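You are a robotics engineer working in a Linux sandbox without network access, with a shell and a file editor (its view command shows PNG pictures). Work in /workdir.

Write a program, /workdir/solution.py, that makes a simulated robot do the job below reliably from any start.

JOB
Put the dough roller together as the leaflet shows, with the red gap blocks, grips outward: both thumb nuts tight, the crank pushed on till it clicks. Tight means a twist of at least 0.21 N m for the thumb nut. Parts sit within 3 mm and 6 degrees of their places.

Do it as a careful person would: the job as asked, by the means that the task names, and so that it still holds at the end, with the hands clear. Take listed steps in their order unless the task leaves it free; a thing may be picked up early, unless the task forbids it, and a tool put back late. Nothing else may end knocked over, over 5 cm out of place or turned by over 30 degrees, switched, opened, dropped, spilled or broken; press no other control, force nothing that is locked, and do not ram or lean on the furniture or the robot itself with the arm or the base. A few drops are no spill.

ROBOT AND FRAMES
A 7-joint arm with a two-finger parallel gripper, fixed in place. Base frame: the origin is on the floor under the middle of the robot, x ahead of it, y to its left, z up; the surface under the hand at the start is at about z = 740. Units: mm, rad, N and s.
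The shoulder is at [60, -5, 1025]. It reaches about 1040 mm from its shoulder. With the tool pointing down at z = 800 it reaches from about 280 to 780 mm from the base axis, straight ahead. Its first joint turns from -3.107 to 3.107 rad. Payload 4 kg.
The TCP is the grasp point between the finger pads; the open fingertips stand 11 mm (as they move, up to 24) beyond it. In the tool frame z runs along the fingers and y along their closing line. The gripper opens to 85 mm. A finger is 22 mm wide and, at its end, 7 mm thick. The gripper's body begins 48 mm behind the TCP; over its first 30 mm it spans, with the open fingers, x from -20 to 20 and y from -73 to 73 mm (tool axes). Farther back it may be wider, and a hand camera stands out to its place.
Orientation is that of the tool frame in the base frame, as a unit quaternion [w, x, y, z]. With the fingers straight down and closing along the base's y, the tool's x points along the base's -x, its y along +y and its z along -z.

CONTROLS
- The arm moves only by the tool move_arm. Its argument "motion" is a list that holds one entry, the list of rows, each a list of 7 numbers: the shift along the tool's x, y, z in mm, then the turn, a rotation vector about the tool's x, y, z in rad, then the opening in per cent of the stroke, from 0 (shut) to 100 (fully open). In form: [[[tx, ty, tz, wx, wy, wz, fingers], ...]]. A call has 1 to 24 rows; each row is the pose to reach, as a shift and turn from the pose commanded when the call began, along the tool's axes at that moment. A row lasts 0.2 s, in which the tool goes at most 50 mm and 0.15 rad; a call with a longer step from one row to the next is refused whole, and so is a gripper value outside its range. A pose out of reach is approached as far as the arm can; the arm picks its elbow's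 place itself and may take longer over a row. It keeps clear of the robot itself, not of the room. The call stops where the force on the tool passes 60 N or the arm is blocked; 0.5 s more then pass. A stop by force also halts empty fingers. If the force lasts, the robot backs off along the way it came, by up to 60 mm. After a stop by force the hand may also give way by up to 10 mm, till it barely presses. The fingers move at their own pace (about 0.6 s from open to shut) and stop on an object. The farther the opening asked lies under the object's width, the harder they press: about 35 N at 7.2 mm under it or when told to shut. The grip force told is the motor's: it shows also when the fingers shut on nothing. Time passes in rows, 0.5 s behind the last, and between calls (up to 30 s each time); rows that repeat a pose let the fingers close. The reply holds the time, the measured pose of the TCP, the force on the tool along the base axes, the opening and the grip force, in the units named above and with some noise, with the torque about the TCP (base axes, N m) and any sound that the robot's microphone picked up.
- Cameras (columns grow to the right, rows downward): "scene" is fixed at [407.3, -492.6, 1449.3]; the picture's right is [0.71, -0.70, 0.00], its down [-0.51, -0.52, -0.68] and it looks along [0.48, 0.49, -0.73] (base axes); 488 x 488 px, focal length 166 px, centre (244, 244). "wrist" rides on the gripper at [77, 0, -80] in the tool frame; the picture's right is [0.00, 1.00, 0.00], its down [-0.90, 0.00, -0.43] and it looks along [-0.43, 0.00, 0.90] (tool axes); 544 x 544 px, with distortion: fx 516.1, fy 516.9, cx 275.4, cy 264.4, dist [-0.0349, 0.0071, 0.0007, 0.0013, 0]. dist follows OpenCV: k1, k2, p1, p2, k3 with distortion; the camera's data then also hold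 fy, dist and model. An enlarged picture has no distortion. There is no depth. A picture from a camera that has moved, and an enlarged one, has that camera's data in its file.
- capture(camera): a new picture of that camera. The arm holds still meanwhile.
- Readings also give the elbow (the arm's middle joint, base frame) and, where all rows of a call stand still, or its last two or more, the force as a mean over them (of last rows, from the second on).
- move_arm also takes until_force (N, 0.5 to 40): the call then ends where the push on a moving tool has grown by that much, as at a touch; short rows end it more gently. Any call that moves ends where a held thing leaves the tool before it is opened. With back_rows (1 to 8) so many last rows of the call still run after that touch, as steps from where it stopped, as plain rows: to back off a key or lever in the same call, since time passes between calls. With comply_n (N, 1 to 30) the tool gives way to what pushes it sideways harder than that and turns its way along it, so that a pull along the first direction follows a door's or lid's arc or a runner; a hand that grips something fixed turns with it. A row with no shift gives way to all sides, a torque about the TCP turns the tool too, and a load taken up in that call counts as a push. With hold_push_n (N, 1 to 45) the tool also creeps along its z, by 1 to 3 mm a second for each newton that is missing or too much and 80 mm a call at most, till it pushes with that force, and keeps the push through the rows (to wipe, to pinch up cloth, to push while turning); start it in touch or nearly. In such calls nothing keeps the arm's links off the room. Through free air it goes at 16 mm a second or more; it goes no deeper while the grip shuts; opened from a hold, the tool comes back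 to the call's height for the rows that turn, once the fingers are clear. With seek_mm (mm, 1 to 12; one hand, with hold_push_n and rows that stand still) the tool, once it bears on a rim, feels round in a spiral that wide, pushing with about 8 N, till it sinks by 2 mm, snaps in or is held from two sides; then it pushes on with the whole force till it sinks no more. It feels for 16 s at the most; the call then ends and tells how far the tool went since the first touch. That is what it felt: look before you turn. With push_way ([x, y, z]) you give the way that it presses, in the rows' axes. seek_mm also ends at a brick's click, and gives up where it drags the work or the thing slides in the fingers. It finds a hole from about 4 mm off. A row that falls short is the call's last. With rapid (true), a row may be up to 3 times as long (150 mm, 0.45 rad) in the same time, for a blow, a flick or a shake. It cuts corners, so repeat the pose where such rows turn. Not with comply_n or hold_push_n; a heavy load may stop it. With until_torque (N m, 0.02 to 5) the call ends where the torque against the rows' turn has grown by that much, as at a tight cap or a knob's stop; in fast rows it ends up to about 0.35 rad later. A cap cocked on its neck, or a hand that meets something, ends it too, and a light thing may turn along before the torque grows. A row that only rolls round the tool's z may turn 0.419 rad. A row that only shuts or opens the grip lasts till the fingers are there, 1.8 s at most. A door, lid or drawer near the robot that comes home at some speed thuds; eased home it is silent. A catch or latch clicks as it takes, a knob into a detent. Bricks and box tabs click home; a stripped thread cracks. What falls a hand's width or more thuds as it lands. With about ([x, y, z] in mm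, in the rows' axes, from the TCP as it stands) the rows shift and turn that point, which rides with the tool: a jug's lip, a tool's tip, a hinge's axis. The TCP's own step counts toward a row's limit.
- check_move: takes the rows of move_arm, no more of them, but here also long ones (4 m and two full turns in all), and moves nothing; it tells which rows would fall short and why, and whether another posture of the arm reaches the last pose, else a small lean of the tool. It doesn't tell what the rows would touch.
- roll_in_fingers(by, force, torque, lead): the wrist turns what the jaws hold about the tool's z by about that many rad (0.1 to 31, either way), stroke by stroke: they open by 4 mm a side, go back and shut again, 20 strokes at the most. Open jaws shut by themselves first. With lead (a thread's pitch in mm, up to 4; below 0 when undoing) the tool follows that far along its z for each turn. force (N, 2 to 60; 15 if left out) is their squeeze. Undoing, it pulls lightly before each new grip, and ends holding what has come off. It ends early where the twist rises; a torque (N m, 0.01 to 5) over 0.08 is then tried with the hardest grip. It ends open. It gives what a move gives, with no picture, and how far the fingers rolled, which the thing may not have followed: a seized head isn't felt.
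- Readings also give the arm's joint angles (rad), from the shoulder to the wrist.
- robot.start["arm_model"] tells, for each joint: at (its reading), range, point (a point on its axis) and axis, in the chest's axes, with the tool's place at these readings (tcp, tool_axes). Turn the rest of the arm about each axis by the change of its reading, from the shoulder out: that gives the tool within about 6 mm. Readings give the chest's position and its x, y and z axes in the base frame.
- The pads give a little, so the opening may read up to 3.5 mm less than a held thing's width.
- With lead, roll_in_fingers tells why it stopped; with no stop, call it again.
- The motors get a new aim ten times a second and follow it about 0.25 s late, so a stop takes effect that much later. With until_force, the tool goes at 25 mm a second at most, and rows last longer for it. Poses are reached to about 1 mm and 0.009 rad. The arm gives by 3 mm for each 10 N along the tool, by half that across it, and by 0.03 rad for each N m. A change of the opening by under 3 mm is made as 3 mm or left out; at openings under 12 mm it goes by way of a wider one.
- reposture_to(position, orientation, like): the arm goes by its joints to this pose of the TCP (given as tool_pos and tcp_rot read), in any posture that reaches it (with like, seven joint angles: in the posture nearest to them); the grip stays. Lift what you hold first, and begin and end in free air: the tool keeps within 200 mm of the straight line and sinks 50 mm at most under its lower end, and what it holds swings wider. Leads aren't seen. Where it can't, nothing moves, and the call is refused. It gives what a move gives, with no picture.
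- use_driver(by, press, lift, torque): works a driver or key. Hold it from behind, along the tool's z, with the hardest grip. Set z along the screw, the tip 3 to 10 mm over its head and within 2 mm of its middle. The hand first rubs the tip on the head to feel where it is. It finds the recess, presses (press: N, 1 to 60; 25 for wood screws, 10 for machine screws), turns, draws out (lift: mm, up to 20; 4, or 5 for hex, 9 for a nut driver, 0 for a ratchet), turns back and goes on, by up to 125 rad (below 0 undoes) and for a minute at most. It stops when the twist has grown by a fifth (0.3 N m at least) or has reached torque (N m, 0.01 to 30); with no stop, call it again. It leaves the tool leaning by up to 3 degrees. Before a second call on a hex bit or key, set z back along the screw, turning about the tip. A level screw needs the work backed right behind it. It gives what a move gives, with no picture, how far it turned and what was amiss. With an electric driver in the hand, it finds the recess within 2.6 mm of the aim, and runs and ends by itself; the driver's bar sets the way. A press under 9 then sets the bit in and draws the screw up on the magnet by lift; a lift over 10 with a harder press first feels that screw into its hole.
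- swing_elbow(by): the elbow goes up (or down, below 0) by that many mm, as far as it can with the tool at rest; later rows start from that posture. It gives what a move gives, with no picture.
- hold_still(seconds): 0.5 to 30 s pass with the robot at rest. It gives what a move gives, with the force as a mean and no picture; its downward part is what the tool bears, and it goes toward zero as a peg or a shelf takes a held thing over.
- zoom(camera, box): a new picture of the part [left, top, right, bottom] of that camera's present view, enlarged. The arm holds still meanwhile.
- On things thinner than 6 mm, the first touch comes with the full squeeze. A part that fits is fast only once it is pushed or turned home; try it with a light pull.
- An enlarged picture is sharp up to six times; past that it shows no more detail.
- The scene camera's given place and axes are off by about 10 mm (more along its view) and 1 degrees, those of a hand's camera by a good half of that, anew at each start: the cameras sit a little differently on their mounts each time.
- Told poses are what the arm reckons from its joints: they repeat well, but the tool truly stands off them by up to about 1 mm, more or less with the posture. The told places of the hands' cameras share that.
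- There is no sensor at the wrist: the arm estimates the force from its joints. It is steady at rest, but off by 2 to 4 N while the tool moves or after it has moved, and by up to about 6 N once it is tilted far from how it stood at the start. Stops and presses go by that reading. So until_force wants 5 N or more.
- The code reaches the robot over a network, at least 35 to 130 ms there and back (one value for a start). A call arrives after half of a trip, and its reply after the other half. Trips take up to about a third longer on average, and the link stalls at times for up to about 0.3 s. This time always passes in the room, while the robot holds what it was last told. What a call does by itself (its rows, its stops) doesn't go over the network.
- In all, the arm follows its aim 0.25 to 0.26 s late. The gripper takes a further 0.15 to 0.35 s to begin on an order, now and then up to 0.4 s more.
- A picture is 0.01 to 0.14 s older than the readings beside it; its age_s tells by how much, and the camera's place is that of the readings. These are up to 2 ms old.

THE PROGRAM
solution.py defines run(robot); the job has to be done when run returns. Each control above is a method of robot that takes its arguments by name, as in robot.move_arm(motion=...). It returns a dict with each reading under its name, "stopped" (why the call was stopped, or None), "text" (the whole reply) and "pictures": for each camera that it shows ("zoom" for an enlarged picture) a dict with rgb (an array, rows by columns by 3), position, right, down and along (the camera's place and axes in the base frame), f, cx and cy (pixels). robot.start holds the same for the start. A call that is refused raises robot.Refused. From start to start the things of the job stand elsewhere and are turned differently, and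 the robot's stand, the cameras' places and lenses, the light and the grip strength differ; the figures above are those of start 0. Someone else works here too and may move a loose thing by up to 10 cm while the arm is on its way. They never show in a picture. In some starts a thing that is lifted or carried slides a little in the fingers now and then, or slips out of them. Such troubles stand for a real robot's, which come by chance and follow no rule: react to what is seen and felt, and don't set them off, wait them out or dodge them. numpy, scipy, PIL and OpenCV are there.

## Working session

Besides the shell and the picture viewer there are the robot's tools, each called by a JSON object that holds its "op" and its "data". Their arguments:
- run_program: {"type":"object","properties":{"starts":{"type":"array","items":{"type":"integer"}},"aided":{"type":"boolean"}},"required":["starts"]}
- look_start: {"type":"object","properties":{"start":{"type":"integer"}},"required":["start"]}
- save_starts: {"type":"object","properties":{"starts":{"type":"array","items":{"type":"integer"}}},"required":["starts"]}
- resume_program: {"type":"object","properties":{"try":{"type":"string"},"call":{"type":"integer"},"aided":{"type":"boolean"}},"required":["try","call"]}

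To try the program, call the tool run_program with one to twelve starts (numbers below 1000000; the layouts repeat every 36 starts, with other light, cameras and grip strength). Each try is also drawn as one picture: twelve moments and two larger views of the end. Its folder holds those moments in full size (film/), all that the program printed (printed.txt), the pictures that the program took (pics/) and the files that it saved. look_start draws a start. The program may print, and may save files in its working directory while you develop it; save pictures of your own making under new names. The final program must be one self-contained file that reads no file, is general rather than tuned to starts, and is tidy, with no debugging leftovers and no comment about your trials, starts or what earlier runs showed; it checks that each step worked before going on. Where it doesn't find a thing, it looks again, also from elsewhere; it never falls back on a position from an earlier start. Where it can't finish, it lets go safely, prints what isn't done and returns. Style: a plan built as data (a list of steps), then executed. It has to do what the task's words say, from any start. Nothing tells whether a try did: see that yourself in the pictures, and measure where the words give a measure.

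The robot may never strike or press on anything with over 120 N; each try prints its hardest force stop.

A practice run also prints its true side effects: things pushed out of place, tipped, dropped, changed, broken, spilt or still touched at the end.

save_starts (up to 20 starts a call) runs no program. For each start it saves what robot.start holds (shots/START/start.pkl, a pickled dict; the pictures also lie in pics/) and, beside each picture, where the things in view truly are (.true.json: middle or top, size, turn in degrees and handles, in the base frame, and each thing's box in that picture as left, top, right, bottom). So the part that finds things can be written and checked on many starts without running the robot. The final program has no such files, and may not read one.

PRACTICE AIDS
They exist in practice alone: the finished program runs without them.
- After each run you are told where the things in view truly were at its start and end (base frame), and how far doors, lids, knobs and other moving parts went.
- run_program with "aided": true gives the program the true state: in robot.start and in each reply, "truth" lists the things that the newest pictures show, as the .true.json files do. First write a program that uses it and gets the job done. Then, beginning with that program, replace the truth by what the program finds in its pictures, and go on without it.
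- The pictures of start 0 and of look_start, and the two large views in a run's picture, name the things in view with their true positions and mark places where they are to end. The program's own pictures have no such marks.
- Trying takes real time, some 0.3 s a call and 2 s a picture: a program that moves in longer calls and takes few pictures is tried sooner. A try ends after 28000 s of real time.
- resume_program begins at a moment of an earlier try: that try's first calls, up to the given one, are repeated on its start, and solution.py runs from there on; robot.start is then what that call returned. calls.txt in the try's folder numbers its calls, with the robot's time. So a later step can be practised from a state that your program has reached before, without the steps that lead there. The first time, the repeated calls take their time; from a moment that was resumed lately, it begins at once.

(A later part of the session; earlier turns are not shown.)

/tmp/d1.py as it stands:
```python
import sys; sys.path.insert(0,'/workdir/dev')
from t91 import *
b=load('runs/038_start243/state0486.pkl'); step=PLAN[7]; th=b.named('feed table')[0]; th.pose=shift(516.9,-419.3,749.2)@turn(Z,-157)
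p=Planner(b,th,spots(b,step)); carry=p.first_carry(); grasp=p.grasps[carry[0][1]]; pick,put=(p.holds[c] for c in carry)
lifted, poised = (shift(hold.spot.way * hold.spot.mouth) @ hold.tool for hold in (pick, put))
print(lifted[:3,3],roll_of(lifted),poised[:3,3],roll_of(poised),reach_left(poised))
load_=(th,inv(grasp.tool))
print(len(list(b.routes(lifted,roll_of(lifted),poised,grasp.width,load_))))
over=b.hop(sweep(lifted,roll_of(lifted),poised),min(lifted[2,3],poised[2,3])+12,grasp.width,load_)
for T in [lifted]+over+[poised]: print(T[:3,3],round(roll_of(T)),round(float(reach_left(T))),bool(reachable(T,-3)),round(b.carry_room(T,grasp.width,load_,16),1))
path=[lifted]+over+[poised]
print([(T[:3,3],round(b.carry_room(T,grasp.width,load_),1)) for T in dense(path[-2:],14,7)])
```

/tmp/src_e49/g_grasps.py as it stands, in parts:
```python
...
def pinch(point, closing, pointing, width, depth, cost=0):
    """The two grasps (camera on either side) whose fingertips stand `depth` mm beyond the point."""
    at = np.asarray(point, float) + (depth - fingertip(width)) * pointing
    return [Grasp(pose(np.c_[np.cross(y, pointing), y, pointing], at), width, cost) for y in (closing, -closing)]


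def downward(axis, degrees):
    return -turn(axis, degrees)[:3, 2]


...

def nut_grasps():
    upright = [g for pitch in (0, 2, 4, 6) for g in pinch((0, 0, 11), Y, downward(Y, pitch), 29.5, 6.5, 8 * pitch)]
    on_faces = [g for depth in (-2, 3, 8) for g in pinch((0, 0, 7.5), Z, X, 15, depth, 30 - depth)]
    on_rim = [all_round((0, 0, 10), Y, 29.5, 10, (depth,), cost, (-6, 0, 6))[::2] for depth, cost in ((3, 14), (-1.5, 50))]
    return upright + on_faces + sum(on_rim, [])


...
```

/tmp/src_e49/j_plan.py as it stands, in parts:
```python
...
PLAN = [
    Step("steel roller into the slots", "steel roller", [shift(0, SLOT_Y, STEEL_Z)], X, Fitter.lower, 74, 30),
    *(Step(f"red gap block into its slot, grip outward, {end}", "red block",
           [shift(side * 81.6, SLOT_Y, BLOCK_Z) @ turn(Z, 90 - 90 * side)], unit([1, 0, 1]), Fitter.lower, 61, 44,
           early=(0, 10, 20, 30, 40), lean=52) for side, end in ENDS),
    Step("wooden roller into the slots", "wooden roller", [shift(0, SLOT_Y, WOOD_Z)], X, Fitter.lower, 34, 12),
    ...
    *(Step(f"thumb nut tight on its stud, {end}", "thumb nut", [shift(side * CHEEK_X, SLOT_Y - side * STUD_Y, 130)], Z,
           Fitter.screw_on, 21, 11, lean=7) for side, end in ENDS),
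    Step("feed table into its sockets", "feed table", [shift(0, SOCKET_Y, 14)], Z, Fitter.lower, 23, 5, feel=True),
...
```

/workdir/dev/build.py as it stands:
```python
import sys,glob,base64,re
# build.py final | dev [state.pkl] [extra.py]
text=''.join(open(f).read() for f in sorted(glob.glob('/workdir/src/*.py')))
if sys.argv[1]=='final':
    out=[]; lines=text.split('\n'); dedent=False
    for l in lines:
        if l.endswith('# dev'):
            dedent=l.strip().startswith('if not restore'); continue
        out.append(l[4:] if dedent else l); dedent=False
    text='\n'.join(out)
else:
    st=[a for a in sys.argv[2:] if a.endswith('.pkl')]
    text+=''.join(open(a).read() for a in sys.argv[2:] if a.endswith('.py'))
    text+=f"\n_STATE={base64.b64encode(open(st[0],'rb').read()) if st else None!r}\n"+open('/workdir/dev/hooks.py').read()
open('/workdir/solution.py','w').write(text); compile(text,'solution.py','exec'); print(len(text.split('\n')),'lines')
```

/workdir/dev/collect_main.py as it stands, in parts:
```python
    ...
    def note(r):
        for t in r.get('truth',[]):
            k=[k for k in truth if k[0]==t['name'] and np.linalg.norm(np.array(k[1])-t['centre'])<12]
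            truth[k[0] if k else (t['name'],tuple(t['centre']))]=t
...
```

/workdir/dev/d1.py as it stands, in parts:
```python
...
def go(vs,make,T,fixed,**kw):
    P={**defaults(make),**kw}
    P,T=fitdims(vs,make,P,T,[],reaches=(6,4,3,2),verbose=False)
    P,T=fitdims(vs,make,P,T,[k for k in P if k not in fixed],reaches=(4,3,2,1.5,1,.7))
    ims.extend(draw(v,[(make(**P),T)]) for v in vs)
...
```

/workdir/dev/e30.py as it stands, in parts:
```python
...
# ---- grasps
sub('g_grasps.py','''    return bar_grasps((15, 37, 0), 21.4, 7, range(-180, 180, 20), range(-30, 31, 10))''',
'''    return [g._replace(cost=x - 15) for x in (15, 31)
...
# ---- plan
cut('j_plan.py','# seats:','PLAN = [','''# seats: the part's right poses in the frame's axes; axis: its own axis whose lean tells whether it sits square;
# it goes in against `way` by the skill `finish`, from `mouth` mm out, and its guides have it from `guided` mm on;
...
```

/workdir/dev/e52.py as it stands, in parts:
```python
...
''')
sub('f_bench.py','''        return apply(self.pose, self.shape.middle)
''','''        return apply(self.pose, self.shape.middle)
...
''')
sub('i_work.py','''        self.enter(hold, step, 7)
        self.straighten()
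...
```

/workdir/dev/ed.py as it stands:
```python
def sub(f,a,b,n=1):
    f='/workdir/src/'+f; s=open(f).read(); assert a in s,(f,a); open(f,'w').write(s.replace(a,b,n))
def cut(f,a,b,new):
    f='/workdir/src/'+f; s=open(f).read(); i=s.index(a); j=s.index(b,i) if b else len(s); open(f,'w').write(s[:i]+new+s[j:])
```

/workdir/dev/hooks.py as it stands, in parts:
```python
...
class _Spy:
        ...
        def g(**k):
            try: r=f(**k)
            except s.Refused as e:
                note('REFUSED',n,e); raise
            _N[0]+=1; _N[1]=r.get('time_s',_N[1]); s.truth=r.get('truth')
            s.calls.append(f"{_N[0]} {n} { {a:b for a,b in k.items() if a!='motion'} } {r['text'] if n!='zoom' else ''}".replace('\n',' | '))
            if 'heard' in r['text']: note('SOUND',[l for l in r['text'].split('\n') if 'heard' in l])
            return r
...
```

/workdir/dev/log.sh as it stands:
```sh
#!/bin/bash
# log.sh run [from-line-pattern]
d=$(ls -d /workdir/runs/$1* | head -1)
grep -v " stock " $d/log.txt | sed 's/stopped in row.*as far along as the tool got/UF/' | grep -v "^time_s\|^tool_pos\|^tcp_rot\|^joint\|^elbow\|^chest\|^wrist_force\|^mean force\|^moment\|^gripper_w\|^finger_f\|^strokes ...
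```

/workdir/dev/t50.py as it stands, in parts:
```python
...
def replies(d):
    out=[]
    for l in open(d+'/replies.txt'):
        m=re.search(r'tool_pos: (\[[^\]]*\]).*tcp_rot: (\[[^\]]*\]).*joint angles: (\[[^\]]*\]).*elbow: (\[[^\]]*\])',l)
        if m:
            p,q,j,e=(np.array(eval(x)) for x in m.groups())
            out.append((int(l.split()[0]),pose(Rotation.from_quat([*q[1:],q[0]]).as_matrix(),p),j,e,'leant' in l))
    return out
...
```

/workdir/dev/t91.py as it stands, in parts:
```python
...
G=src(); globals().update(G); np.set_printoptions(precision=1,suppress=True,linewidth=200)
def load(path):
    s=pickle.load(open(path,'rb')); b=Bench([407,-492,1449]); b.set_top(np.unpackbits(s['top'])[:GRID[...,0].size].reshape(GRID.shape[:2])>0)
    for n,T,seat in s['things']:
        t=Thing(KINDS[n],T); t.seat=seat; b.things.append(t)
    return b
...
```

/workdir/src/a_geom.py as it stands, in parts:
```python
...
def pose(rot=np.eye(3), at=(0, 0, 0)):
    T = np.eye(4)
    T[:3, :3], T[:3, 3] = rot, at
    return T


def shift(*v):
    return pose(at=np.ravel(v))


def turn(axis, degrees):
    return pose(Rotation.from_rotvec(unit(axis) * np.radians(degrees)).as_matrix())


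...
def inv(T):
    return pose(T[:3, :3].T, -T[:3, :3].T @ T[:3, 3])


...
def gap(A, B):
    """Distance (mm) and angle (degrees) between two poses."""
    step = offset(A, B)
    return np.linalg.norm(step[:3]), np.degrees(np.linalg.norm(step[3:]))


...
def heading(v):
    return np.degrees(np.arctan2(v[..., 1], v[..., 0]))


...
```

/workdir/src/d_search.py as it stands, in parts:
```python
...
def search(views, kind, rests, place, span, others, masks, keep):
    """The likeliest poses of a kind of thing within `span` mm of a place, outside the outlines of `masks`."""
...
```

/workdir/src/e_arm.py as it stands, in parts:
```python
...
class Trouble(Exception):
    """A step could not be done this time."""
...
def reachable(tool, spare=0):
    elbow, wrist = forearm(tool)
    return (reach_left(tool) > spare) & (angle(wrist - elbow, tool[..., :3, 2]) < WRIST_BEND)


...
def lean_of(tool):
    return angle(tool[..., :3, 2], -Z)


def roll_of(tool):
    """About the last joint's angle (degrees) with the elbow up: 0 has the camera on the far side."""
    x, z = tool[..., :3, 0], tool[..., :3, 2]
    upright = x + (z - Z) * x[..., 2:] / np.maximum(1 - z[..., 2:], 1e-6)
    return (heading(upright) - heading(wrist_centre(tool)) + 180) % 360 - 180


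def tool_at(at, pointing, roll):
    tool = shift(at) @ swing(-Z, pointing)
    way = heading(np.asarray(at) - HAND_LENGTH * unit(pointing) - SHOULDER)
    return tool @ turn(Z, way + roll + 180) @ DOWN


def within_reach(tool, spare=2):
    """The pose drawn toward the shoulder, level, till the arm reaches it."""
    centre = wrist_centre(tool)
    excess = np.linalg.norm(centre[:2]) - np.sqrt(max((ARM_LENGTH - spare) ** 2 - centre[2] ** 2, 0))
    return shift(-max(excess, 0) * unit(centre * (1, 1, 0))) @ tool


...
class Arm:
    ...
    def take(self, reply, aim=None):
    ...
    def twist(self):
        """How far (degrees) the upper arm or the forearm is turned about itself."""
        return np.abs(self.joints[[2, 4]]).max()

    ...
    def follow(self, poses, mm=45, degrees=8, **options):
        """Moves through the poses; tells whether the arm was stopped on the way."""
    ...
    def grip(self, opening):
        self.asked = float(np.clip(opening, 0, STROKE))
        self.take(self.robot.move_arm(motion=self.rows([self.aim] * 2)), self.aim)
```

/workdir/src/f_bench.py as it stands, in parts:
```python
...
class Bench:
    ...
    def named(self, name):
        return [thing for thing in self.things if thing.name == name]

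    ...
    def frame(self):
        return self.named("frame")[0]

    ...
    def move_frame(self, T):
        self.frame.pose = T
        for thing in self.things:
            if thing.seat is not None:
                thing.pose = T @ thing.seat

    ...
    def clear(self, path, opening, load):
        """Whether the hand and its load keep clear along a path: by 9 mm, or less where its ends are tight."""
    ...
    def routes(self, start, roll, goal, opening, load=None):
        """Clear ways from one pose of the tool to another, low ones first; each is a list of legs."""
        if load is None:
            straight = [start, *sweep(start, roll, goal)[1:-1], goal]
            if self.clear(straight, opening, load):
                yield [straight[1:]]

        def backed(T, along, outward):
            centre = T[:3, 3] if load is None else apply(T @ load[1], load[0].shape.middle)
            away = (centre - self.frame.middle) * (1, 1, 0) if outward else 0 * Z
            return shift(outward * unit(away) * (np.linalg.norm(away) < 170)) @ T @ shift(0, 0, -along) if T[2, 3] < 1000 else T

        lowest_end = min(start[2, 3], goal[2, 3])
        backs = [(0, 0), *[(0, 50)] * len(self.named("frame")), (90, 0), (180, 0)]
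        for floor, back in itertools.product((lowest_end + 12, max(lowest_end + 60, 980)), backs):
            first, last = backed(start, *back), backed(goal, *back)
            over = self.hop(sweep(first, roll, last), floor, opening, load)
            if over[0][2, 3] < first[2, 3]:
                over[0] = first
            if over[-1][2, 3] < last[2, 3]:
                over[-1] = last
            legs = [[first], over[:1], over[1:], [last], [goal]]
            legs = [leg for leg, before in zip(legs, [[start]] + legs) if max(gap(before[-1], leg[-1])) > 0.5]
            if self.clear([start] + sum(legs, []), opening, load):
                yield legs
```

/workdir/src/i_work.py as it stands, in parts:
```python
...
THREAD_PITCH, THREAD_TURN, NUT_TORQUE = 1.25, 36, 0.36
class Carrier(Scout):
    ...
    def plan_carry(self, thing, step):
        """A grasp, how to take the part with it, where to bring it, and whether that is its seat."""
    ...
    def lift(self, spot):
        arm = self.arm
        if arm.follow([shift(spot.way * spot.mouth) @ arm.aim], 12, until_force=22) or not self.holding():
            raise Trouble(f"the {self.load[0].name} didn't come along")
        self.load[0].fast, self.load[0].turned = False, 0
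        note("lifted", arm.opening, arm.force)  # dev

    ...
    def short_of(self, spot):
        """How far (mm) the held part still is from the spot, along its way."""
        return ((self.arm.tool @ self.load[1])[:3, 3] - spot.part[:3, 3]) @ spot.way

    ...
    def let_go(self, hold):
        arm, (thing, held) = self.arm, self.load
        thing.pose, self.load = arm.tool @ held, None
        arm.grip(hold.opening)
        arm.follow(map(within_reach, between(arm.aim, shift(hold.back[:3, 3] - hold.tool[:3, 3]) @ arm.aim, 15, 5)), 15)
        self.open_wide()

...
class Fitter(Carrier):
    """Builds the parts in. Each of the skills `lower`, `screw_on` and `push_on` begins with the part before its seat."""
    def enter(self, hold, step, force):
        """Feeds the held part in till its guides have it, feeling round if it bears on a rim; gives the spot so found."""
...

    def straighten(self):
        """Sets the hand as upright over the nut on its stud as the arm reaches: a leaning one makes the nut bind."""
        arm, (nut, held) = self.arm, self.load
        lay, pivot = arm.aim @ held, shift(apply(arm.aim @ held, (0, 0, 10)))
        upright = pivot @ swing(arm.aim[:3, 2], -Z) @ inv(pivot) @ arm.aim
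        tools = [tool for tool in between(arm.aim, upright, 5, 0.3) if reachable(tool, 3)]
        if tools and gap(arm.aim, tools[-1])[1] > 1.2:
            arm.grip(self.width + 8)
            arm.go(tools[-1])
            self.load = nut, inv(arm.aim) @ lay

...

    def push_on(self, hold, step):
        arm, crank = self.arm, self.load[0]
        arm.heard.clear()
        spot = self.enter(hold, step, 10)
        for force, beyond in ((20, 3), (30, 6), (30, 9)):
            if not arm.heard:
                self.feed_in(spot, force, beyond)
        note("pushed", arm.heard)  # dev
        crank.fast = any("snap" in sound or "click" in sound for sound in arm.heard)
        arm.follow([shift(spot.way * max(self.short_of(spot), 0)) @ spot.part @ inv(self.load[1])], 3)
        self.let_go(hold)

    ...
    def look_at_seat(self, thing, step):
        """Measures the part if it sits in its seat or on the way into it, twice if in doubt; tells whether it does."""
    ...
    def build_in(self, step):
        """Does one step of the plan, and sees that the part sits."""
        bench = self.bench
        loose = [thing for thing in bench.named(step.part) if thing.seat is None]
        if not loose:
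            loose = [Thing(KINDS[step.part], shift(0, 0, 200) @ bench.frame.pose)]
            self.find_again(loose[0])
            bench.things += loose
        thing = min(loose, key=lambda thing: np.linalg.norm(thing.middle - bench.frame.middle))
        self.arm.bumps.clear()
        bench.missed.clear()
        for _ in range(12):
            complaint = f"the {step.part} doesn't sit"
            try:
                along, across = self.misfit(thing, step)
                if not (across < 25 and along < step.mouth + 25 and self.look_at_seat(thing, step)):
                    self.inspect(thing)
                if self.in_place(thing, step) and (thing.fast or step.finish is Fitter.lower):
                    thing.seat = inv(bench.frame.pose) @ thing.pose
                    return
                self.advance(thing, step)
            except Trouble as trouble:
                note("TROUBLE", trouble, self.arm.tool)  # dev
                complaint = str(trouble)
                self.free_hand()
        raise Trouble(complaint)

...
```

```bash
cd /workdir; grep -h -A2 " rolled [0-9-]" runs/0[23]*/log.txt | grep "^stopped" | sort | uniq -c; cat > dev/e54.py <<'EOF'
import sys; sys.path.insert(0,'/workdir/dev')
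from ed import *
sub('f_bench.py','backs = [(0, 0), *[(0, 50)] * len(self.named("frame")), (90, 0), (180, 0)]','backs = [(0, 0), *[(0, 50), (0, 18)] * len(self.named("frame")), (90, 0), (180, 0)]')
sub('g_grasps.py','''def nut_grasps():
    upright = [g for pitch in (0, 2, 4, 6) for g in pinch((0, 0, 11), Y, downward(Y, pitch), 29.5, 6.5, 8 * pitch)]
''','''def screwing_grasps(pitch):
    return pinch((0, 0, 11), Y, downward(Y, pitch), 29.5, 6.5, 8 * abs(pitch))


def nut_grasps():
    upright = [g for pitch in (0, 2, 4, 6) for g in screwing_grasps(pitch)]
''')
cut('i_work.py','    def straighten(self):','    def push_on(','''    def square_up(self):
        """Sets the hand squarely over the nut on its stud: upright, or leaning as far as the arm needs to reach."""
        arm, (nut, held) = self.arm, self.load
        lay = arm.aim @ held
        axes = shift(lay[:3, 3]) @ turn(Z, heading(arm.aim[:3, 1]) - 90)
        tools = (axes @ screwing_grasps(pitch)[0].tool for pitch in (0, 7, -7, 10, -10, 13, -13))
        tool = next((tool for tool in tools if reachable(tool, 22)), arm.aim)
        if gap(arm.aim, tool)[0] > 2.5 or gap(arm.aim, tool)[1] > 1.2:
            arm.grip(self.width + 8)
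            arm.go(tool)
            self.load = nut, inv(arm.aim) @ lay

    def roll_down(self, nut):
        """Screws the nut on with the upright hand; tells whether it ended at the full twist."""
        for _ in range(6):
            reply = self.arm.take(self.robot.roll_in_fingers(by=31, force=20, torque=NUT_TORQUE, lead=THREAD_PITCH))
            note("rolled", lean_of(self.arm.tool), reply["text"])  # dev
            nut.turned += reply["fingers rolled"]
            twisted = "torque asked" in (reply["stopped"] or "")
            if nut.turned > THREAD_TURN + (0 if twisted else 12) or reply["stopped"] and not twisted:
                break
        return twisted

    def wind_down(self, nut):
        """The same with the leaning hand, which would make the nut bind by rolling: it swings about the stud instead."""
        arm, square, begun, stops = self.arm, self.arm.aim, nut.turned, 0
        stud = shift((square @ self.load[1])[:3, 3])
        for _ in range(36):
            sunk = shift(0, 0, (begun - nut.turned) * THREAD_PITCH / (2 * np.pi))
            arc = [sunk @ stud @ turn(Z, degrees) @ inv(stud) @ square for degrees in range(40, -41, -8)]
            arm.grip(self.width + 8)
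            arm.go(arc[0])
            arm.grip(0)
            twisted = arm.follow(arc[1:], degrees=8.1 if nut.turned < THREAD_TURN - 1 else 2.1, until_torque=NUT_TORQUE)
            nut.turned += np.radians(gap(arc[0], arm.tool)[1])
            note("wound", float(nut.turned), lean_of(arm.tool), arm.opening, arm.force, str(arm.reply["moment"]), arm.reply["stopped"])  # dev
            stops = stops + 1 if twisted else 0
            if stops == 2:
                break
        return stops == 2

    def screw_on(self, hold, step):
        nut, spot = self.load[0], self.enter(hold, step, 7)
        if not nut.turned and self.short_of(spot) < 0:
            self.lift(spot)
            raise Trouble(f"the {step.part} meets no thread")
        self.square_up()
        twisted = self.roll_down(nut) if lean_of(self.arm.aim) < 3 else self.wind_down(nut)
        nut.fast = twisted and nut.turned > THREAD_TURN
        self.let_go(hold)

''')
sub('i_work.py','''                if not (across < 25 and along < step.mouth + 25 and self.look_at_seat(thing, step)):
''','''                at_seat = thing.turned or across < 25 and along < step.mouth + 25
                if not (at_seat and self.look_at_seat(thing, step)):
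''')
sub('j_plan.py','Fitter.screw_on, 21, 11, lean=7)','Fitter.screw_on, 21, 11, lean=13)')
EOF
python dev/e54.py; python /tmp/d1.py | head -2; ls runs/038_start238/state* runs/038_start231/state*; python dev/build.py dev runs/038_start238/state0474.pkl; sed -n '470,476p' runs/038_start238/calls.txt
```

```text
[ 468.9 -448.3  858.2] -19.367813759677375 [ 720.7 -114.3  865.5] 5.129286786362115 43.68083785691249
2
runs/038_start231/state0056.pkl
runs/038_start231/state0106.pkl
runs/038_start231/state0148.pkl
runs/038_start231/state0221.pkl
runs/038_start231/state0258.pkl
runs/038_start231/state0301.pkl
runs/038_start231/state0342.pkl
runs/038_start238/state0060.pkl
runs/038_start238/state0105.pkl
runs/038_start238/state0184.pkl
runs/038_start238/state0329.pkl
runs/038_start238/state0379.pkl
runs/038_start238/state0425.pkl
runs/038_start238/state0474.pkl
2259 lines
470 757.6 s check_move
471 759.1 s move_arm
472 761.2 s move_arm
473 762.6 s move_arm
474 762.7 s zoom
475 763.0 s check_move
476 764.9 s move_arm
```

{"op": "resume_program", "data": {"try": "runs/038_start238", "call": 474}}

```text
start 238: the program ran to its end; ended at 1266 s after 341 calls; force stops 0; side effects: none; picture: runs/039_start238/film.png
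truly, at the start (base frame, mm): dough roller frame middle [688.0, -53.0, 813.0], turned -172.0 degrees; steel roller middle [756.0, -314.0, 768.0], turned 2.0 degrees; wooden roller middle [681.0, -327.0, 768.0], turned 2.0 degrees; feed table middle [581.0, -308.0, 789.0], turned 6.0 degrees; red gap block middle [550.0, 76.0, 750.0], turned -159.0 degrees; red gap block middle [757.0, 308.0, 764.0], turned -80.0 degrees; top bridge middle [563.0, 232.0, 765.0], turned 88.0 degrees; thumb nut middle [726.0, 63.0, 747.0], turned 176.0 degrees; thumb nut middle [757.0, 114.0, 757.0], turned -14.0 degrees; roller crank middle [646.0, 233.0, 761.0], turned 178.0 degrees; dough roller leaflet middle [405.0, -60.0, 873.0], turned 90.0 degrees
truly, at the end (base frame, mm): dough roller frame middle [688.0, -53.0, 813.0], turned -172.0 degrees; steel roller middle [681.0, -72.0, 800.0], turned 98.0 degrees; wooden roller middle [691.0, -71.0, 840.0], turned 98.0 degrees; feed table middle [683.0, -18.0, 793.0], turned 7.0 degrees; red gap block middle [609.0, -81.0, 820.0], turned -173.0 degrees; top bridge middle [691.0, -70.0, 861.0], turned 8.0 degrees; thumb nut middle [613.0, -61.0, 877.0], turned 103.0 degrees; thumb nut middle [767.0, -81.0, 877.0], turned -31.0 degrees; roller crank middle [572.0, -86.0, 781.0], turned -82.0 degrees; dough roller leaflet middle [405.0, -60.0, 873.0], turned 90.0 degrees; roller board middle [662.0, -318.0, 755.0], turned 92.0 degrees; crank board middle [661.0, 229.0, 745.0], turned 88.0 degrees; blue gap block middle [707.0, 259.0, 763.0], turned -92.0 degrees
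```

```bash
cd /workdir; grep -h "roll_in_fingers" runs/0[23]*/replies.txt | grep -o "stopped: [^|]*" | sort | uniq -c; W=200 dev/log.sh $(ls runs | tail -1) | head -90
```

```text
      4 stopped: the arm has no room for the strokes
      4 stopped: the grip shut on nothing
     11 stopped: the jaws are shut, and hold nothing
    205 stopped: the twist at the wrist rose to the torque asked for
   0     0s c1 STEP thumb nut tight on its stud, other side 
   7   768s c2 inspect thumb nut 0.86 <757.5 114.4 750.0 yaw100 tilt0>
  10   768s c2 plan thumb nut site 1 width 29.50 cost 11.00 4.06 3.05 lean 10.01 10.06 roll -31.40 -28.42 early 0 open 47.50 47.50 tries 0 2 chain 1
  13   771s c2 before grasp 0.80 [-0.2 -0.0 0.1 | 0.0 -0.1 -0.0]
  17   778s c2 gripped 29.60 36.80 [-0.2 -1.8 -0.8] [-0.2 -0.1 -0.4 | -0.2 -0.1 -0.1]
  18   780s c2 TROUBLE the thumb nut didn't come along <754.4 115.2 800.0 yaw-20 tilt170>
  28   790s c3 inspect thumb nut 0.80 <757.5 114.5 750.7 yaw115 tilt1>
  31   790s c4 plan thumb nut site 1 width 29.50 cost 11.00 3.71 3.05 lean 10.22 10.06 roll -36.64 -28.42 early 0 open 47.50 47.50 tries 0 2 chain 1
  35   795s c4 before grasp 0.80 [-0.3 0.1 0.1 | -0.0 -0.1 -0.0]
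  39   802s c4 gripped 29.20 36.30 [-0.7 -0.9 0.1] [0.0 0.5 -0.1 | 0.1 -0.2 0.1]
  40   803s c4 lifted 29.20 [-0.8 -0.7 -2.1]
  46   808s c5 in hand 0.80 [0.6 -0.2 0.9 | -0.1 -0.6 -0.0] or 0.82
  46   808s c5 frame 0.74 [-0.7 0.4 -0.2 | 0.0 -0.0 0.0]
  48   811s c5 fed in 10.70 [1.2 -2.5 0.6] UF
  54   820s c5 wound 1.40 6.14 30.00 [-3.3 -1.4 1.0] [0.1, 0.01, 0.12] None
  58   830s c5 wound 2.80 6.33 28.80 [-3.7 1.8 -2.9] [0.08, -0.18, 0.16] None
  62   838s c5 wound 4.19 6.47 29.60 [-3.8 -2.0 1.2] [0.23, -0.14, 0.14] None
  66   846s c5 wound 5.59 6.38 30.00 [-3.7 -2.7 -0.8] [0.23, -0.31, 0.27] None
  70   854s c5 wound 6.99 6.33 29.20 [-0.1 0.2 -0.5] [0.03, -0.05, 0.23] None
  74   863s c5 wound 8.38 6.08 29.60 [-1.3 -1.1 -1.7] [0.23, -0.19, 0.15] None
  78   872s c5 wound 9.78 6.56 30.00 [-3.6 -0.5 -0.2] [0.11, -0.12, 0.13] None
  82   881s c5 wound 11.18 6.21 29.20 [-3.3 -0.3 -0.7] [0.26, 0.11, 0.1] None
  86   891s c5 wound 12.57 6.49 29.60 [2.8 -2.3 -1.0] [0.29, -0.18, 0.16] None
  90   899s c5 wound 13.97 6.30 30.00 [-0.2 -1.4 -0.7] [0.24, -0.18, -0.02] None
  94   908s c5 wound 15.36 6.12 28.80 [-3.4 0.9 -0.4] [0.37, -0.08, 0.1] None
  98   916s c5 wound 16.76 6.31 29.60 [-3.2 1.8 -0.5] [0.18, -0.15, 0.14] None
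 102   924s c5 wound 18.16 6.47 30.00 [-4.4 -2.9 -1.1] [0.21, -0.21, 0.07] None
 106   933s c5 wound 19.56 6.47 29.20 [0.1 -1.2 -0.7] [0.29, -0.02, 0.11] None
 110   941s c5 wound 20.95 6.08 29.60 [-5.6 1.2 0.2] [0.26, -0.22, 0.22] None
 114   951s c5 wound 22.34 6.46 30.00 [-1.5 -1.8 -3.2] [0.28, -0.27, 0.15] None
 118   960s c5 wound 23.74 5.73 29.20 [-6.4 -1.4 -0.6] [0.46, -0.41, 0.05] None
 122   968s c5 wound 25.13 6.49 29.60 [2.1 -2.2 -2.1] [0.2, -0.09, 0.12] None
 126   977s c5 wound 26.53 6.14 30.00 [-2.9 1.7 -0.6] [0.21, -0.22, 0.17] None
 130   985s c5 wound 27.93 6.49 29.20 [0.3 -0.9 0.3] [0.4, -0.3, -0.01] None
 134   993s c5 wound 29.33 6.40 29.60 [0.4 0.4 0.9] [0.14, -0.21, 0.06] None
 138  1001s c5 wound 30.73 6.14 30.00 [-2.5 0.7 -2.0] [0.33, -0.13, 0.15] None
 142  1010s c5 wound 32.13 6.22 29.20 [-1.4 -1.0 -2.7] [0.16, -0.22, 0.09] None
 146  1019s c5 wound 33.52 6.24 29.60 [-3.8 1.2 -1.5] [0.19, -0.28, 0.24] None
 150  1027s c5 wound 34.92 6.14 30.00 [0.1 -1.9 0.5] [0.21, -0.31, 0.18] None
 154  1036s c5 wound 36.32 6.56 29.20 [-3.7 -1.0 -1.0] [0.62, -0.03, 0.14] None
 159  1050s c5 wound 37.71 6.65 29.60 [-2.2 -2.2 1.7] [0.41, -0.53, 0.36] None
 163  1057s c5 wound 37.77 6.43 30.00 [0.5 -1.3 -0.6] [0.3, -0.21, -0.14] stopped in row 3: the torque grew by the amount asked; the commanded pose is now the measured one
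 167  1065s c5 wound 38.19 6.95 28.80 [-0.2 -1.9 -1.9] [0.45, -0.12, -0.14] stopped in row 14: the torque grew by the amount asked; the commanded pose is now the measured one
 179  1078s c5 frame 0.72 [0.7 0.5 0.4 | -0.0 0.0 0.2]
 179  1078s c5 at seat? thumb nut 0.84 0.60 0.36
 179  1078s c6 STEP feed table into its sockets 
 188  1088s c8 inspect feed table 0.67 <582.2 -308.2 750.3 yaw-174 tilt0>
 191  1088s c9 plan feed table site 1 width 4.60 cost 0.80 3.00 2.20 lean 0.40 0.11 roll -57.34 -82.45 early 0 open 22.60 22.60 tries 0 16 chain 1
 195  1095s c9 before grasp 0.64 [-0.0 0.0 -0.1 | -0.3 -0.1 -0.1]
 199  1102s c9 gripped 4.80 34.50 [-0.6 -2.8 0.3] [0.2 -0.1 -0.4 | 0.2 0.2 0.1]
 200  1103s c9 lifted 4.80 [0.1 -2.8 -2.0]
 208  1111s c10 in hand 0.88 [-0.1 -0.0 0.5 | -0.0 0.3 -0.2] or 0.88
 208  1111s c10 frame 0.13 [-0.6 -0.4 -0.0 | -0.0 -0.0 0.1]
 210  1114s c10 fed in -0.16 [-1.4 -1.8 0.7] None
 213  1119s c10 caught? [1.6 1.3 0.2]
 223  1128s c11 frame 0.76 [-0.4 -0.5 0.1 | 0.0 0.0 -0.1]
 223  1128s c11 at seat? feed table 0.73 -0.20 0.47
 223  1128s c11 STEP crank pushed on till it clicks 
 230  1134s c12 inspect crank 0.78 <663.9 221.2 761.4 yaw88 tilt1>
 233  1134s c13 plan crank site 1 width 21.40 cost 0.00 6.74 3.54 lean 0.97 0.09 roll -114.45 20.75 early 0 open 39.40 39.40 tries 0 22 chain 1
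 238  1140s c13 before grasp 0.75 [-0.3 0.6 0.2 | -0.1 0.2 -0.3]
 242  1146s c13 gripped 22.00 36.90 [-0.1 -2.6 1.4] [0.1 -0.3 -0.0 | 0.1 0.2 0.1]
 243  1148s c13 lifted 22.00 [-0.3 -2.6 -2.8]
 246  1150s c13 TROUBLE the held thing left the tool <605.8 135.9 810.9 yaw-62 tilt179>
 257  1162s c33 inspect crank 0.27 <645.8 139.7 761.2 yaw118 tilt1>
 294  1212s c38 find again crank 0.70 <653.5 177.1 760.8 yaw106 tilt1>
 305  1229s c39 inspect crank 0.76 <653.3 177.2 761.8 yaw106 tilt1>
 308  1229s c40 plan crank site 1 width 21.40 cost 0.00 5.30 3.54 lean 0.79 0.09 roll -91.86 20.75 early 0 open 39.40 39.40 tries 0 15 chain 1
 312  1233s c40 before grasp 0.78 [-0.3 0.2 0.0 | -0.1 -0.1 -0.3]
 316  1240s c40 gripped 21.60 37.00 [-0.3 -2.7 -0.4] [0.7 -0.3 -0.7 | -0.3 0.0 0.1]
 317  1241s c40 lifted 21.60 [-1.2 -0.9 -2.6]
 325  1250s c41 in hand 0.83 [0.8 0.5 0.7 | -0.2 -0.2 0.1] or 0.83
 325  1250s c41 frame 0.12 [0.5 -0.7 -0.0 | 0.0 0.0 0.3]
 327  1252s c41 SOUND ['heard: snap']
 327  1252s c41 fed in -0.84 [-4.0 -3.7 -0.2] None
 327  1252s c41 pushed ['heard: snap']
 341  1266s c41 frame 0.74 [0.5 -0.4 0.1 | 0.0 -0.0 -0.0]
 341  1266s c44 at seat? crank 0.79 -0.42 0.63
 341  1266s c44 STEP crank's handle straight down 
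 341  1266s c44 crank off 1.31
```

```bash
cd /workdir; python - <<'EOF'
import re
L=open('runs/039_start238/replies.txt').read().split('\n')
for l in L[138:169]:
    m=re.search(r'moment: (\[.*?\])',l); j=re.search(r'joint angles: \[(.*?)\]',l); g=re.search(r'gripper_width: (\S+)',l)
    if m: print(l[:42].split('time')[0], m.group(1), g.group(1), j.group(1).split(', ')[-1], 'STOP' if 'stopped' in l else '')
EOF
grep -h "roll_in_fingers" runs/037_start22[0-3]/replies.txt | grep "torque asked" | grep -o "fingers rolled: [0-9.]*\|moment: [^|]*" | paste - -
```

```text
139 move_arm {}  [0.25, -0.07, 0.07] 38.0 -1.134 
140 move_arm {}  [0.25, 0.02, 0.02] 38.0 0.279 
141 move_arm {}  [0.31, 0.0, 0.1] 29.2 0.279 
142 move_arm {'until_torque': 0.36}  [0.16, -0.22, 0.09] 29.2 -1.136 
143 move_arm {}  [0.21, -0.26, 0.1] 38.4 -1.138 
144 move_arm {}  [0.26, 0.13, 0.2] 38.4 0.274 
145 move_arm {}  [0.34, 0.04, 0.11] 29.6 0.274 
146 move_arm {'until_torque': 0.36}  [0.19, -0.28, 0.24] 29.6 -1.129 
147 move_arm {}  [0.2, -0.2, 0.05] 37.6 -1.129 
148 move_arm {}  [0.24, 0.09, 0.15] 37.6 0.276 
149 move_arm {}  [0.2, 0.02, 0.1] 30.0 0.276 
150 move_arm {'until_torque': 0.36}  [0.21, -0.31, 0.18] 30.0 -1.133 
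151 move_arm {}  [0.29, -0.3, 0.15] 38.0 -1.134 
152 move_arm {}  [0.32, -0.16, 0.12] 38.0 0.29 
153 move_arm {}  [0.48, -0.2, 0.09] 29.2 0.288 
154 move_arm {'until_torque': 0.36}  [0.62, -0.03, 0.14] 29.2 -1.136 
155 move_arm {}  [0.35, -0.23, 0.1] 38.4 -1.133 
156 move_arm {}  [0.24, 0.1, 0.08] 38.4 0.274 
157 move_arm {}  [0.44, -0.13, 0.2] 29.6 0.274 
158 move_arm {'until_torque': 0.36}  [0.29, -0.4, 0.13] 29.6 -0.415 
159 move_arm {'until_torque': 0.36}  [0.41, -0.53, 0.36] 29.6 -1.122 
160 move_arm {}  [0.39, -0.28, 0.15] 37.6 -1.133 
161 move_arm {}  [0.26, -0.03, 0.13] 37.6 0.283 
162 move_arm {}  [0.02, -0.17, -0.03] 30.0 0.281 
163 move_arm {'until_torque': 0.36}  [0.3, -0.21, -0.14] 30.0 0.213 STOP
164 move_arm {}  [0.33, -0.13, 0.05] 38.0 0.215 
165 move_arm {}  [0.34, -0.01, 0.21] 38.0 0.283 
166 move_arm {}  [0.15, -0.11, 0.35] 30.0 0.283 
167 move_arm {'until_torque': 0.36}  [0.45, -0.12, -0.14] 28.8 -0.141 STOP
168 move_arm {}  [0.43, -0.01, 0.12] 47.2 -0.133 
169 move_arm {}  [0.24, -0.19, 0.11] 47.2 -0.141 
moment: [0.03, 0.72, -0.21] 	fingers rolled: 5.603
moment: [0.05, 0.23, -0.19] 	fingers rolled: 9.652
moment: [-0.04, -0.54, -0.15] 	fingers rolled: 6.493
moment: [0.05, -0.25, -0.1] 	fingers rolled: 8.762
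moment: [-0.36, 0.14, -0.09] 	fingers rolled: 8.744
moment: [0.05, -0.06, -0.11] 	fingers rolled: 9.634
moment: [-0.04, -0.07, -0.01] 	fingers rolled: 6.964
moment: [-0.03, -0.02, 0.01] 	fingers rolled: 10.559
```

```bash
cd /workdir; cat > dev/e55.py <<'EOF'
import sys; sys.path.insert(0,'/workdir/dev')
from ed import *
cut('i_work.py','    def roll_down(self, nut):','    def push_on(','''    def wind_down(self, nut):
        """Runs the nut down with a leaning hand, whose rolling would make it bind: it swings about the stud instead."""
        arm, square, begun = self.arm, self.arm.aim, nut.turned
        stud = shift((square @ self.load[1])[:3, 3])
        for _ in range(32):
            sunk = shift(0, 0, (begun - nut.turned) * THREAD_PITCH / (2 * np.pi))
            arc = [sunk @ stud @ turn(Z, degrees) @ inv(stud) @ square for degrees in range(40, -41, -8)]
            arm.grip(self.width + 8)
            arm.go(arc[0])
            arm.grip(0)
            snug = arm.follow(arc[1:], degrees=8.1 if nut.turned < THREAD_TURN - 1 else 2.1, until_torque=NUT_TORQUE)
            nut.turned += np.radians(gap(arc[0], arm.tool)[1])
            note("wound", float(nut.turned), lean_of(arm.tool), arm.opening, arm.force, str(arm.reply["moment"]), arm.reply["stopped"])  # dev
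            if snug and nut.turned > THREAD_TURN:
                break
        arm.grip(self.width + 8)
        arm.go(arc[5])

    def screw_on(self, hold, step):
        arm, nut = self.arm, self.load[0]
        spot = self.enter(hold, step, 7)
        if not nut.turned and self.short_of(spot) < 0:
            self.lift(spot)
            raise Trouble(f"the {step.part} meets no thread")
        self.square_up()
        if lean_of(arm.aim) > 3:
            self.wind_down(nut)
        for _ in range(6):
            reply = arm.take(self.robot.roll_in_fingers(by=31, force=20, torque=NUT_TORQUE, lead=THREAD_PITCH))
            note("rolled", self.short_of(hold.spot), lean_of(arm.tool), reply["text"])  # dev
            nut.turned += reply["fingers rolled"]
            twisted = "torque asked" in (reply["stopped"] or "")
            nut.fast = twisted and nut.turned > THREAD_TURN
            if nut.fast or nut.turned > THREAD_TURN + 12 or reply["stopped"] and not twisted:
                break
        self.let_go(hold)

''')
EOF
python dev/e55.py; python dev/build.py dev runs/038_start231/state0342.pkl
```

```text
2257 lines
```

{"op": "resume_program", "data": {"try": "runs/038_start231", "call": 342}}

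```text
start 231: the program ran to its end; ended at 1191 s after 376 calls; force stops 0; side effects: none; picture: runs/040_start231/film.png
truly, at the start (base frame, mm): dough roller frame middle [730.0, -47.0, 813.0], turned 145.0 degrees; steel roller middle [760.0, -320.0, 768.0], turned -1.0 degrees; wooden roller middle [684.0, -328.0, 768.0], turned -1.0 degrees; feed table middle [605.0, -245.0, 789.0], turned -65.0 degrees; red gap block middle [655.0, 163.0, 764.0], turned 69.0 degrees; red gap block middle [685.0, 107.0, 754.0], turned 121.0 degrees; top bridge middle [572.0, 230.0, 765.0], turned 90.0 degrees; thumb nut middle [846.0, 157.0, 747.0], turned -55.0 degrees; thumb nut middle [750.0, 146.0, 757.0], turned 143.0 degrees; roller crank middle [654.0, 233.0, 761.0], turned 180.0 degrees; dough roller leaflet middle [407.0, 45.0, 873.0], turned 92.0 degrees
truly, at the end (base frame, mm): dough roller frame middle [730.0, -47.0, 813.0], turned 145.0 degrees; steel roller middle [712.0, -56.0, 800.0], turned -125.0 degrees; wooden roller middle [720.0, -62.0, 840.0], turned 55.0 degrees; feed table middle [751.0, -18.0, 793.0], turned -35.0 degrees; red gap block middle [788.0, -109.0, 820.0], turned -35.0 degrees; red gap block middle [653.0, -15.0, 820.0], turned 145.0 degrees; top bridge middle [721.0, -62.0, 861.0], turned -35.0 degrees; thumb nut middle [770.0, -121.0, 877.0], turned -156.0 degrees; thumb nut middle [670.0, -2.0, 877.0], turned 156.0 degrees; roller crank middle [622.0, 5.0, 781.0], turned -125.0 degrees; dough roller leaflet middle [407.0, 45.0, 873.0], turned 92.0 degrees; crank board middle [670.0, 230.0, 745.0], turned 90.0 degrees; blue gap block middle [715.0, 261.0, 763.0], turned -90.0 degrees; blue gap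 block middle [715.0, 319.0, 763.0], turned 90.0 degrees; roller board middle [666.0, -318.0, 755.0], turned 89.0 degrees
```

```bash
cd /workdir; W=170 dev/log.sh $(ls runs | tail -1) | awk '!/wound/ || (NR%5==0) || /stopped/' | head -70
```

```text
   0     0s c1 STEP thumb nut tight on its stud, other side 
   9   594s c2 inspect thumb nut 0.67 <845.4 155.9 740.6 yaw-86 tilt2>
  12   594s c3 plan thumb nut site 2 width 29.50 cost 11.00 4.84 3.52 lean 17.75 20.00 roll 2.90 -69.86 early 2 open 47.50 47.50 tries 0 6 chain 2
  17   601s c3 before grasp 0.81 [0.1 0.0 -0.0 | -0.0 0.0 0.0]
  21   607s c3 gripped 29.70 38.60 [-0.2 1.6 1.6] [0.2 -0.3 -0.7 | -0.1 0.4 -0.0]
  22   609s c3 lifted 29.70 [0.0 0.7 -0.8]
  34   624s c3 in hand 0.82 [0.7 -0.6 0.4 | -0.2 -0.2 -0.1] or 0.82
  35   627s c3 fed in -1.59 [-0.7 1.4 3.0] UF
  48   639s c4 inspect thumb nut 0.72 <438.3 -343.5 740.9 yaw-144 tilt3>
  51   639s c5 plan thumb nut site 1 width 29.50 cost 11.00 4.08 3.43 lean 13.41 10.12 roll -48.75 -48.47 early 0 open 47.50 47.50 tries 0 2 chain 1
  55   644s c5 before grasp 0.73 [0.1 0.2 0.0 | -0.0 0.0 -0.0]
  59   651s c5 gripped 30.00 38.70 [-1.8 1.6 1.8] [0.2 0.1 -0.3 | -0.4 0.3 0.1]
  60   652s c5 lifted 30.00 [-0.9 0.2 -1.2]
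  67   661s c6 in hand 0.86 [-0.2 -0.1 -0.2 | -0.0 -0.8 -0.0] or 0.86
  67   661s c6 frame 0.66 [-0.4 0.5 -0.1 | 0.0 -0.0 0.1]
  69   664s c6 fed in 7.42 [0.9 0.3 2.8] UF
  85   700s c6 wound 5.48 11.13 29.70 [6.3 -2.4 4.0] [-0.25, 0.01, 0.06] None
 105   750s c6 wound 12.40 11.04 29.20 [7.7 -0.1 1.4] [-0.37, -0.33, 0.14] None
 125   800s c6 wound 19.28 11.45 29.70 [6.8 -1.4 2.5] [-0.32, -0.34, 0.07] None
 145   848s c6 wound 26.25 11.37 30.00 [8.2 -1.3 4.3] [-0.24, -0.43, 0.07] None
 165   896s c6 wound 33.23 11.13 29.20 [7.1 -0.6 2.4] [-0.33, -0.47, 0.25] None
 182   939s c6 wound 37.55 10.76 30.00 [0.7 -0.4 2.6] [-0.02, -0.13, -0.04] stopped in row 6: the torque grew by the amount asked; the commanded pose is now the measured 
 185   956s c6 rolled 0.34 10.88 time_s: 955.6
fingers rolled: 0.367
stopped: the twist at the wrist rose to the torque asked for
 198   970s c7 frame 0.67 [0.1 -0.5 -0.2 | -0.0 -0.0 -0.2]
 198   970s c7 at seat? thumb nut 0.80 0.07 0.60
 198   970s c7 STEP feed table into its sockets 
 207   978s c9 inspect feed table 0.63 <605.8 -245.4 751.1 yaw-66 tilt1>
 210   978s c10 plan feed table site 1 width 4.60 cost 0.52 3.20 2.26 lean 8.89 10.15 roll 41.22 49.57 early 0 open 22.60 22.60 tries 0 12 chain 1
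 214   985s c10 before grasp 0.63 [-0.2 0.1 0.1 | -0.3 -0.2 0.1]
 218   992s c10 gripped 4.90 36.80 [-0.7 -0.5 2.9] [0.6 0.0 -0.5 | -0.1 0.3 -0.1]
 219   994s c10 lifted 4.90 [-0.6 1.4 -0.4]
 227  1002s c11 in hand 0.88 [0.1 -0.1 0.1 | -0.0 -0.4 -0.3] or 0.89
 227  1002s c11 frame 0.67 [-0.2 -0.7 0.1 | -0.0 0.0 0.3]
 229  1005s c11 fed in -0.32 [-1.7 2.3 7.0] None
 232  1010s c11 caught? [2.0 0.3 0.2]
 243  1021s c11 frame 0.72 [0.5 0.8 0.2 | 0.0 -0.0 -0.3]
 243  1021s c11 at seat? feed table 0.80 -0.06 0.61
 243  1021s c12 STEP crank pushed on till it clicks 
 251  1028s c13 inspect crank 0.75 <673.2 221.2 762.7 yaw91 tilt1>
 254  1028s c13 plan crank site 1 width 21.40 cost 0.00 5.71 2.76 lean 1.27 0.14 roll -112.08 -32.38 early 0 open 39.40 39.40 tries 0 12 chain 1
 261  1037s c14 before grasp 0.74 [0.5 -0.4 -0.1 | 0.1 -0.1 -0.4]
 265  1044s c14 gripped 21.90 39.40 [-1.6 1.2 5.2] [0.3 0.0 0.0 | -0.4 0.1 -0.1]
 266  1045s c14 lifted 21.90 [-1.5 1.5 0.7]
 270  1049s c14 TROUBLE the held thing left the tool <605.1 101.4 838.7 yaw-59 tilt179>
 281  1060s c37 inspect crank 0.06 <644.8 107.4 761.3 yaw121 tilt1>
 316  1114s c44 find again crank 0.70 <599.5 -9.4 751.6 yaw-152 tilt179>
 325  1130s c45 inspect crank 0.68 <599.0 -9.5 751.4 yaw-153 tilt178>
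 328  1130s c45 plan crank site 1 width 21.40 cost 0.00 5.23 2.82 lean 9.00 17.90 roll 28.40 -36.21 early 0 open 39.40 39.40 tries 0 5 chain 1
 331  1134s c45 before grasp 0.73 [-0.2 0.3 -0.1 | 0.1 -0.2 0.0]
 335  1140s c45 gripped 21.90 38.90 [-0.6 0.3 2.8] [-0.1 -0.6 -0.1 | 0.3 0.1 -0.1]
 336  1142s c45 lifted 21.90 [0.2 1.8 -0.1]
 343  1149s c46 in hand 0.85 [-0.0 -0.0 -0.2 | -0.6 1.1 0.0] or 0.85
 343  1149s c46 frame 0.13 [0.0 0.3 0.0 | 0.0 0.0 0.2]
 345  1152s c46 SOUND ['heard: snap']
 345  1152s c46 fed in -0.62 [-5.5 5.8 1.4] None
 345  1152s c46 pushed ['heard: snap']
 357  1164s c46 frame 0.62 [-0.2 0.1 0.2 | -0.0 0.0 -0.1]
 357  1164s c49 at seat? crank 0.61 -0.10 1.08
 357  1164s c49 STEP crank's handle straight down 
 357  1164s c49 crank off 8.49
 364  1175s c51 before grasp 0.75 [-0.1 0.5 -0.1 | 0.2 -0.0 -0.0]
 364  1175s c51 nudge -7.49 8.00 32.87
 365  1179s c51 nudged [-0.7 -0.4 3.3] None
 376  1191s c51 frame 0.62 [-0.1 -0.3 0.1 | -0.0 0.0 0.1]
 376  1191s c52 at seat? crank 0.67 -0.19 0.78
 376  1191s c52 crank off 2.95
```

```bash
cd /workdir; cat > dev/t92.py <<'EOF'
# planning stress test: every saved step state, jittered, with a stand-in arm
import sys,time; sys.path.insert(0,'/workdir/dev')
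from t91 import *
LOG=[]; G['note']=lambda *a: LOG.append(a)
class Fake:
    def __init__(s,T): s.aim=s.tool=T; s.roll=roll_of(T); s.opening=85; s.bumps=[]; s.twist=0
    def reaches(s,p): return all(reachable(T,-3) for T in p)
rng=np.random.default_rng(int(sys.argv[1]))
for d in sorted(glob.glob('/workdir/runs/'+sys.argv[2]+'_*')):
    out=[]
    for f in sorted(glob.glob(d+'/state*.pkl')):
        step=PLAN[len(PLAN)-pickle.load(open(f,'rb'))['left']]
        if step.finish is None: continue
        b=load(f); loose=[t for t in b.named(step.part) if t.seat is None]
        if not loose: continue
        b.move_frame(b.frame.pose@shift(*rng.normal(0,4,2),0)@turn(Z,rng.normal(0,2)))
        for t in b.things:
            if t.seat is not None: t.pose=t.pose@shift(rng.normal(0,0.4,3))
        th=min(loose,key=lambda t:np.linalg.norm(t.middle-b.frame.middle))
        w=Fitter.__new__(Fitter); w.bench=b; w.load=None
        w.arm=Fake(within_reach(tool_at(th.middle*(1,1,0)+(0,0,1080),-Z,0),30)); LOG.clear(); t=time.process_time()
        try:
            w.plan_carry(th,step); a=LOG[-1]; out.append(f"{step.part[:2]}{a[-1]}/{a[-4]}")
        except Trouble as e: out.append(f'FAIL-{step.part}-{f[-8:-4]}')
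    print(d.split('/')[-1],int(d.split('start')[1])%36,' '.join(out),flush=True)
EOF
(nice python dev/t92.py 1 '03[1578]' > /tmp/p1.txt 2>&1 &) ; python dev/build.py dev; sleep 45; cat /tmp/p1.txt
```

```text
2257 lines
031_start131 23 FAIL-steel roller-0055 re1/0 re1/0 wo1/0 br1/0 th1/0 th1/0 fe1/0 cr1/0
031_start152 8 st1/0 re1/0 re1/0 wo1/0 br1/0 th1/0 th1/0 fe2/0 cr1/0
031_start158 14 st1/0 re1/0 re1/0 wo1/0 br1/0 th1/0 th1/0 fe1/0
031_start160 16 st1/0 re2/0 re1/0 wo1/0 br1/0 th1/0 th1/0 fe1/0 cr1/0
031_start166 22 st1/0 re2/0 re2/0 wo1/0 br1/0 th1/0 th1/0 fe1/0 cr1/0
```

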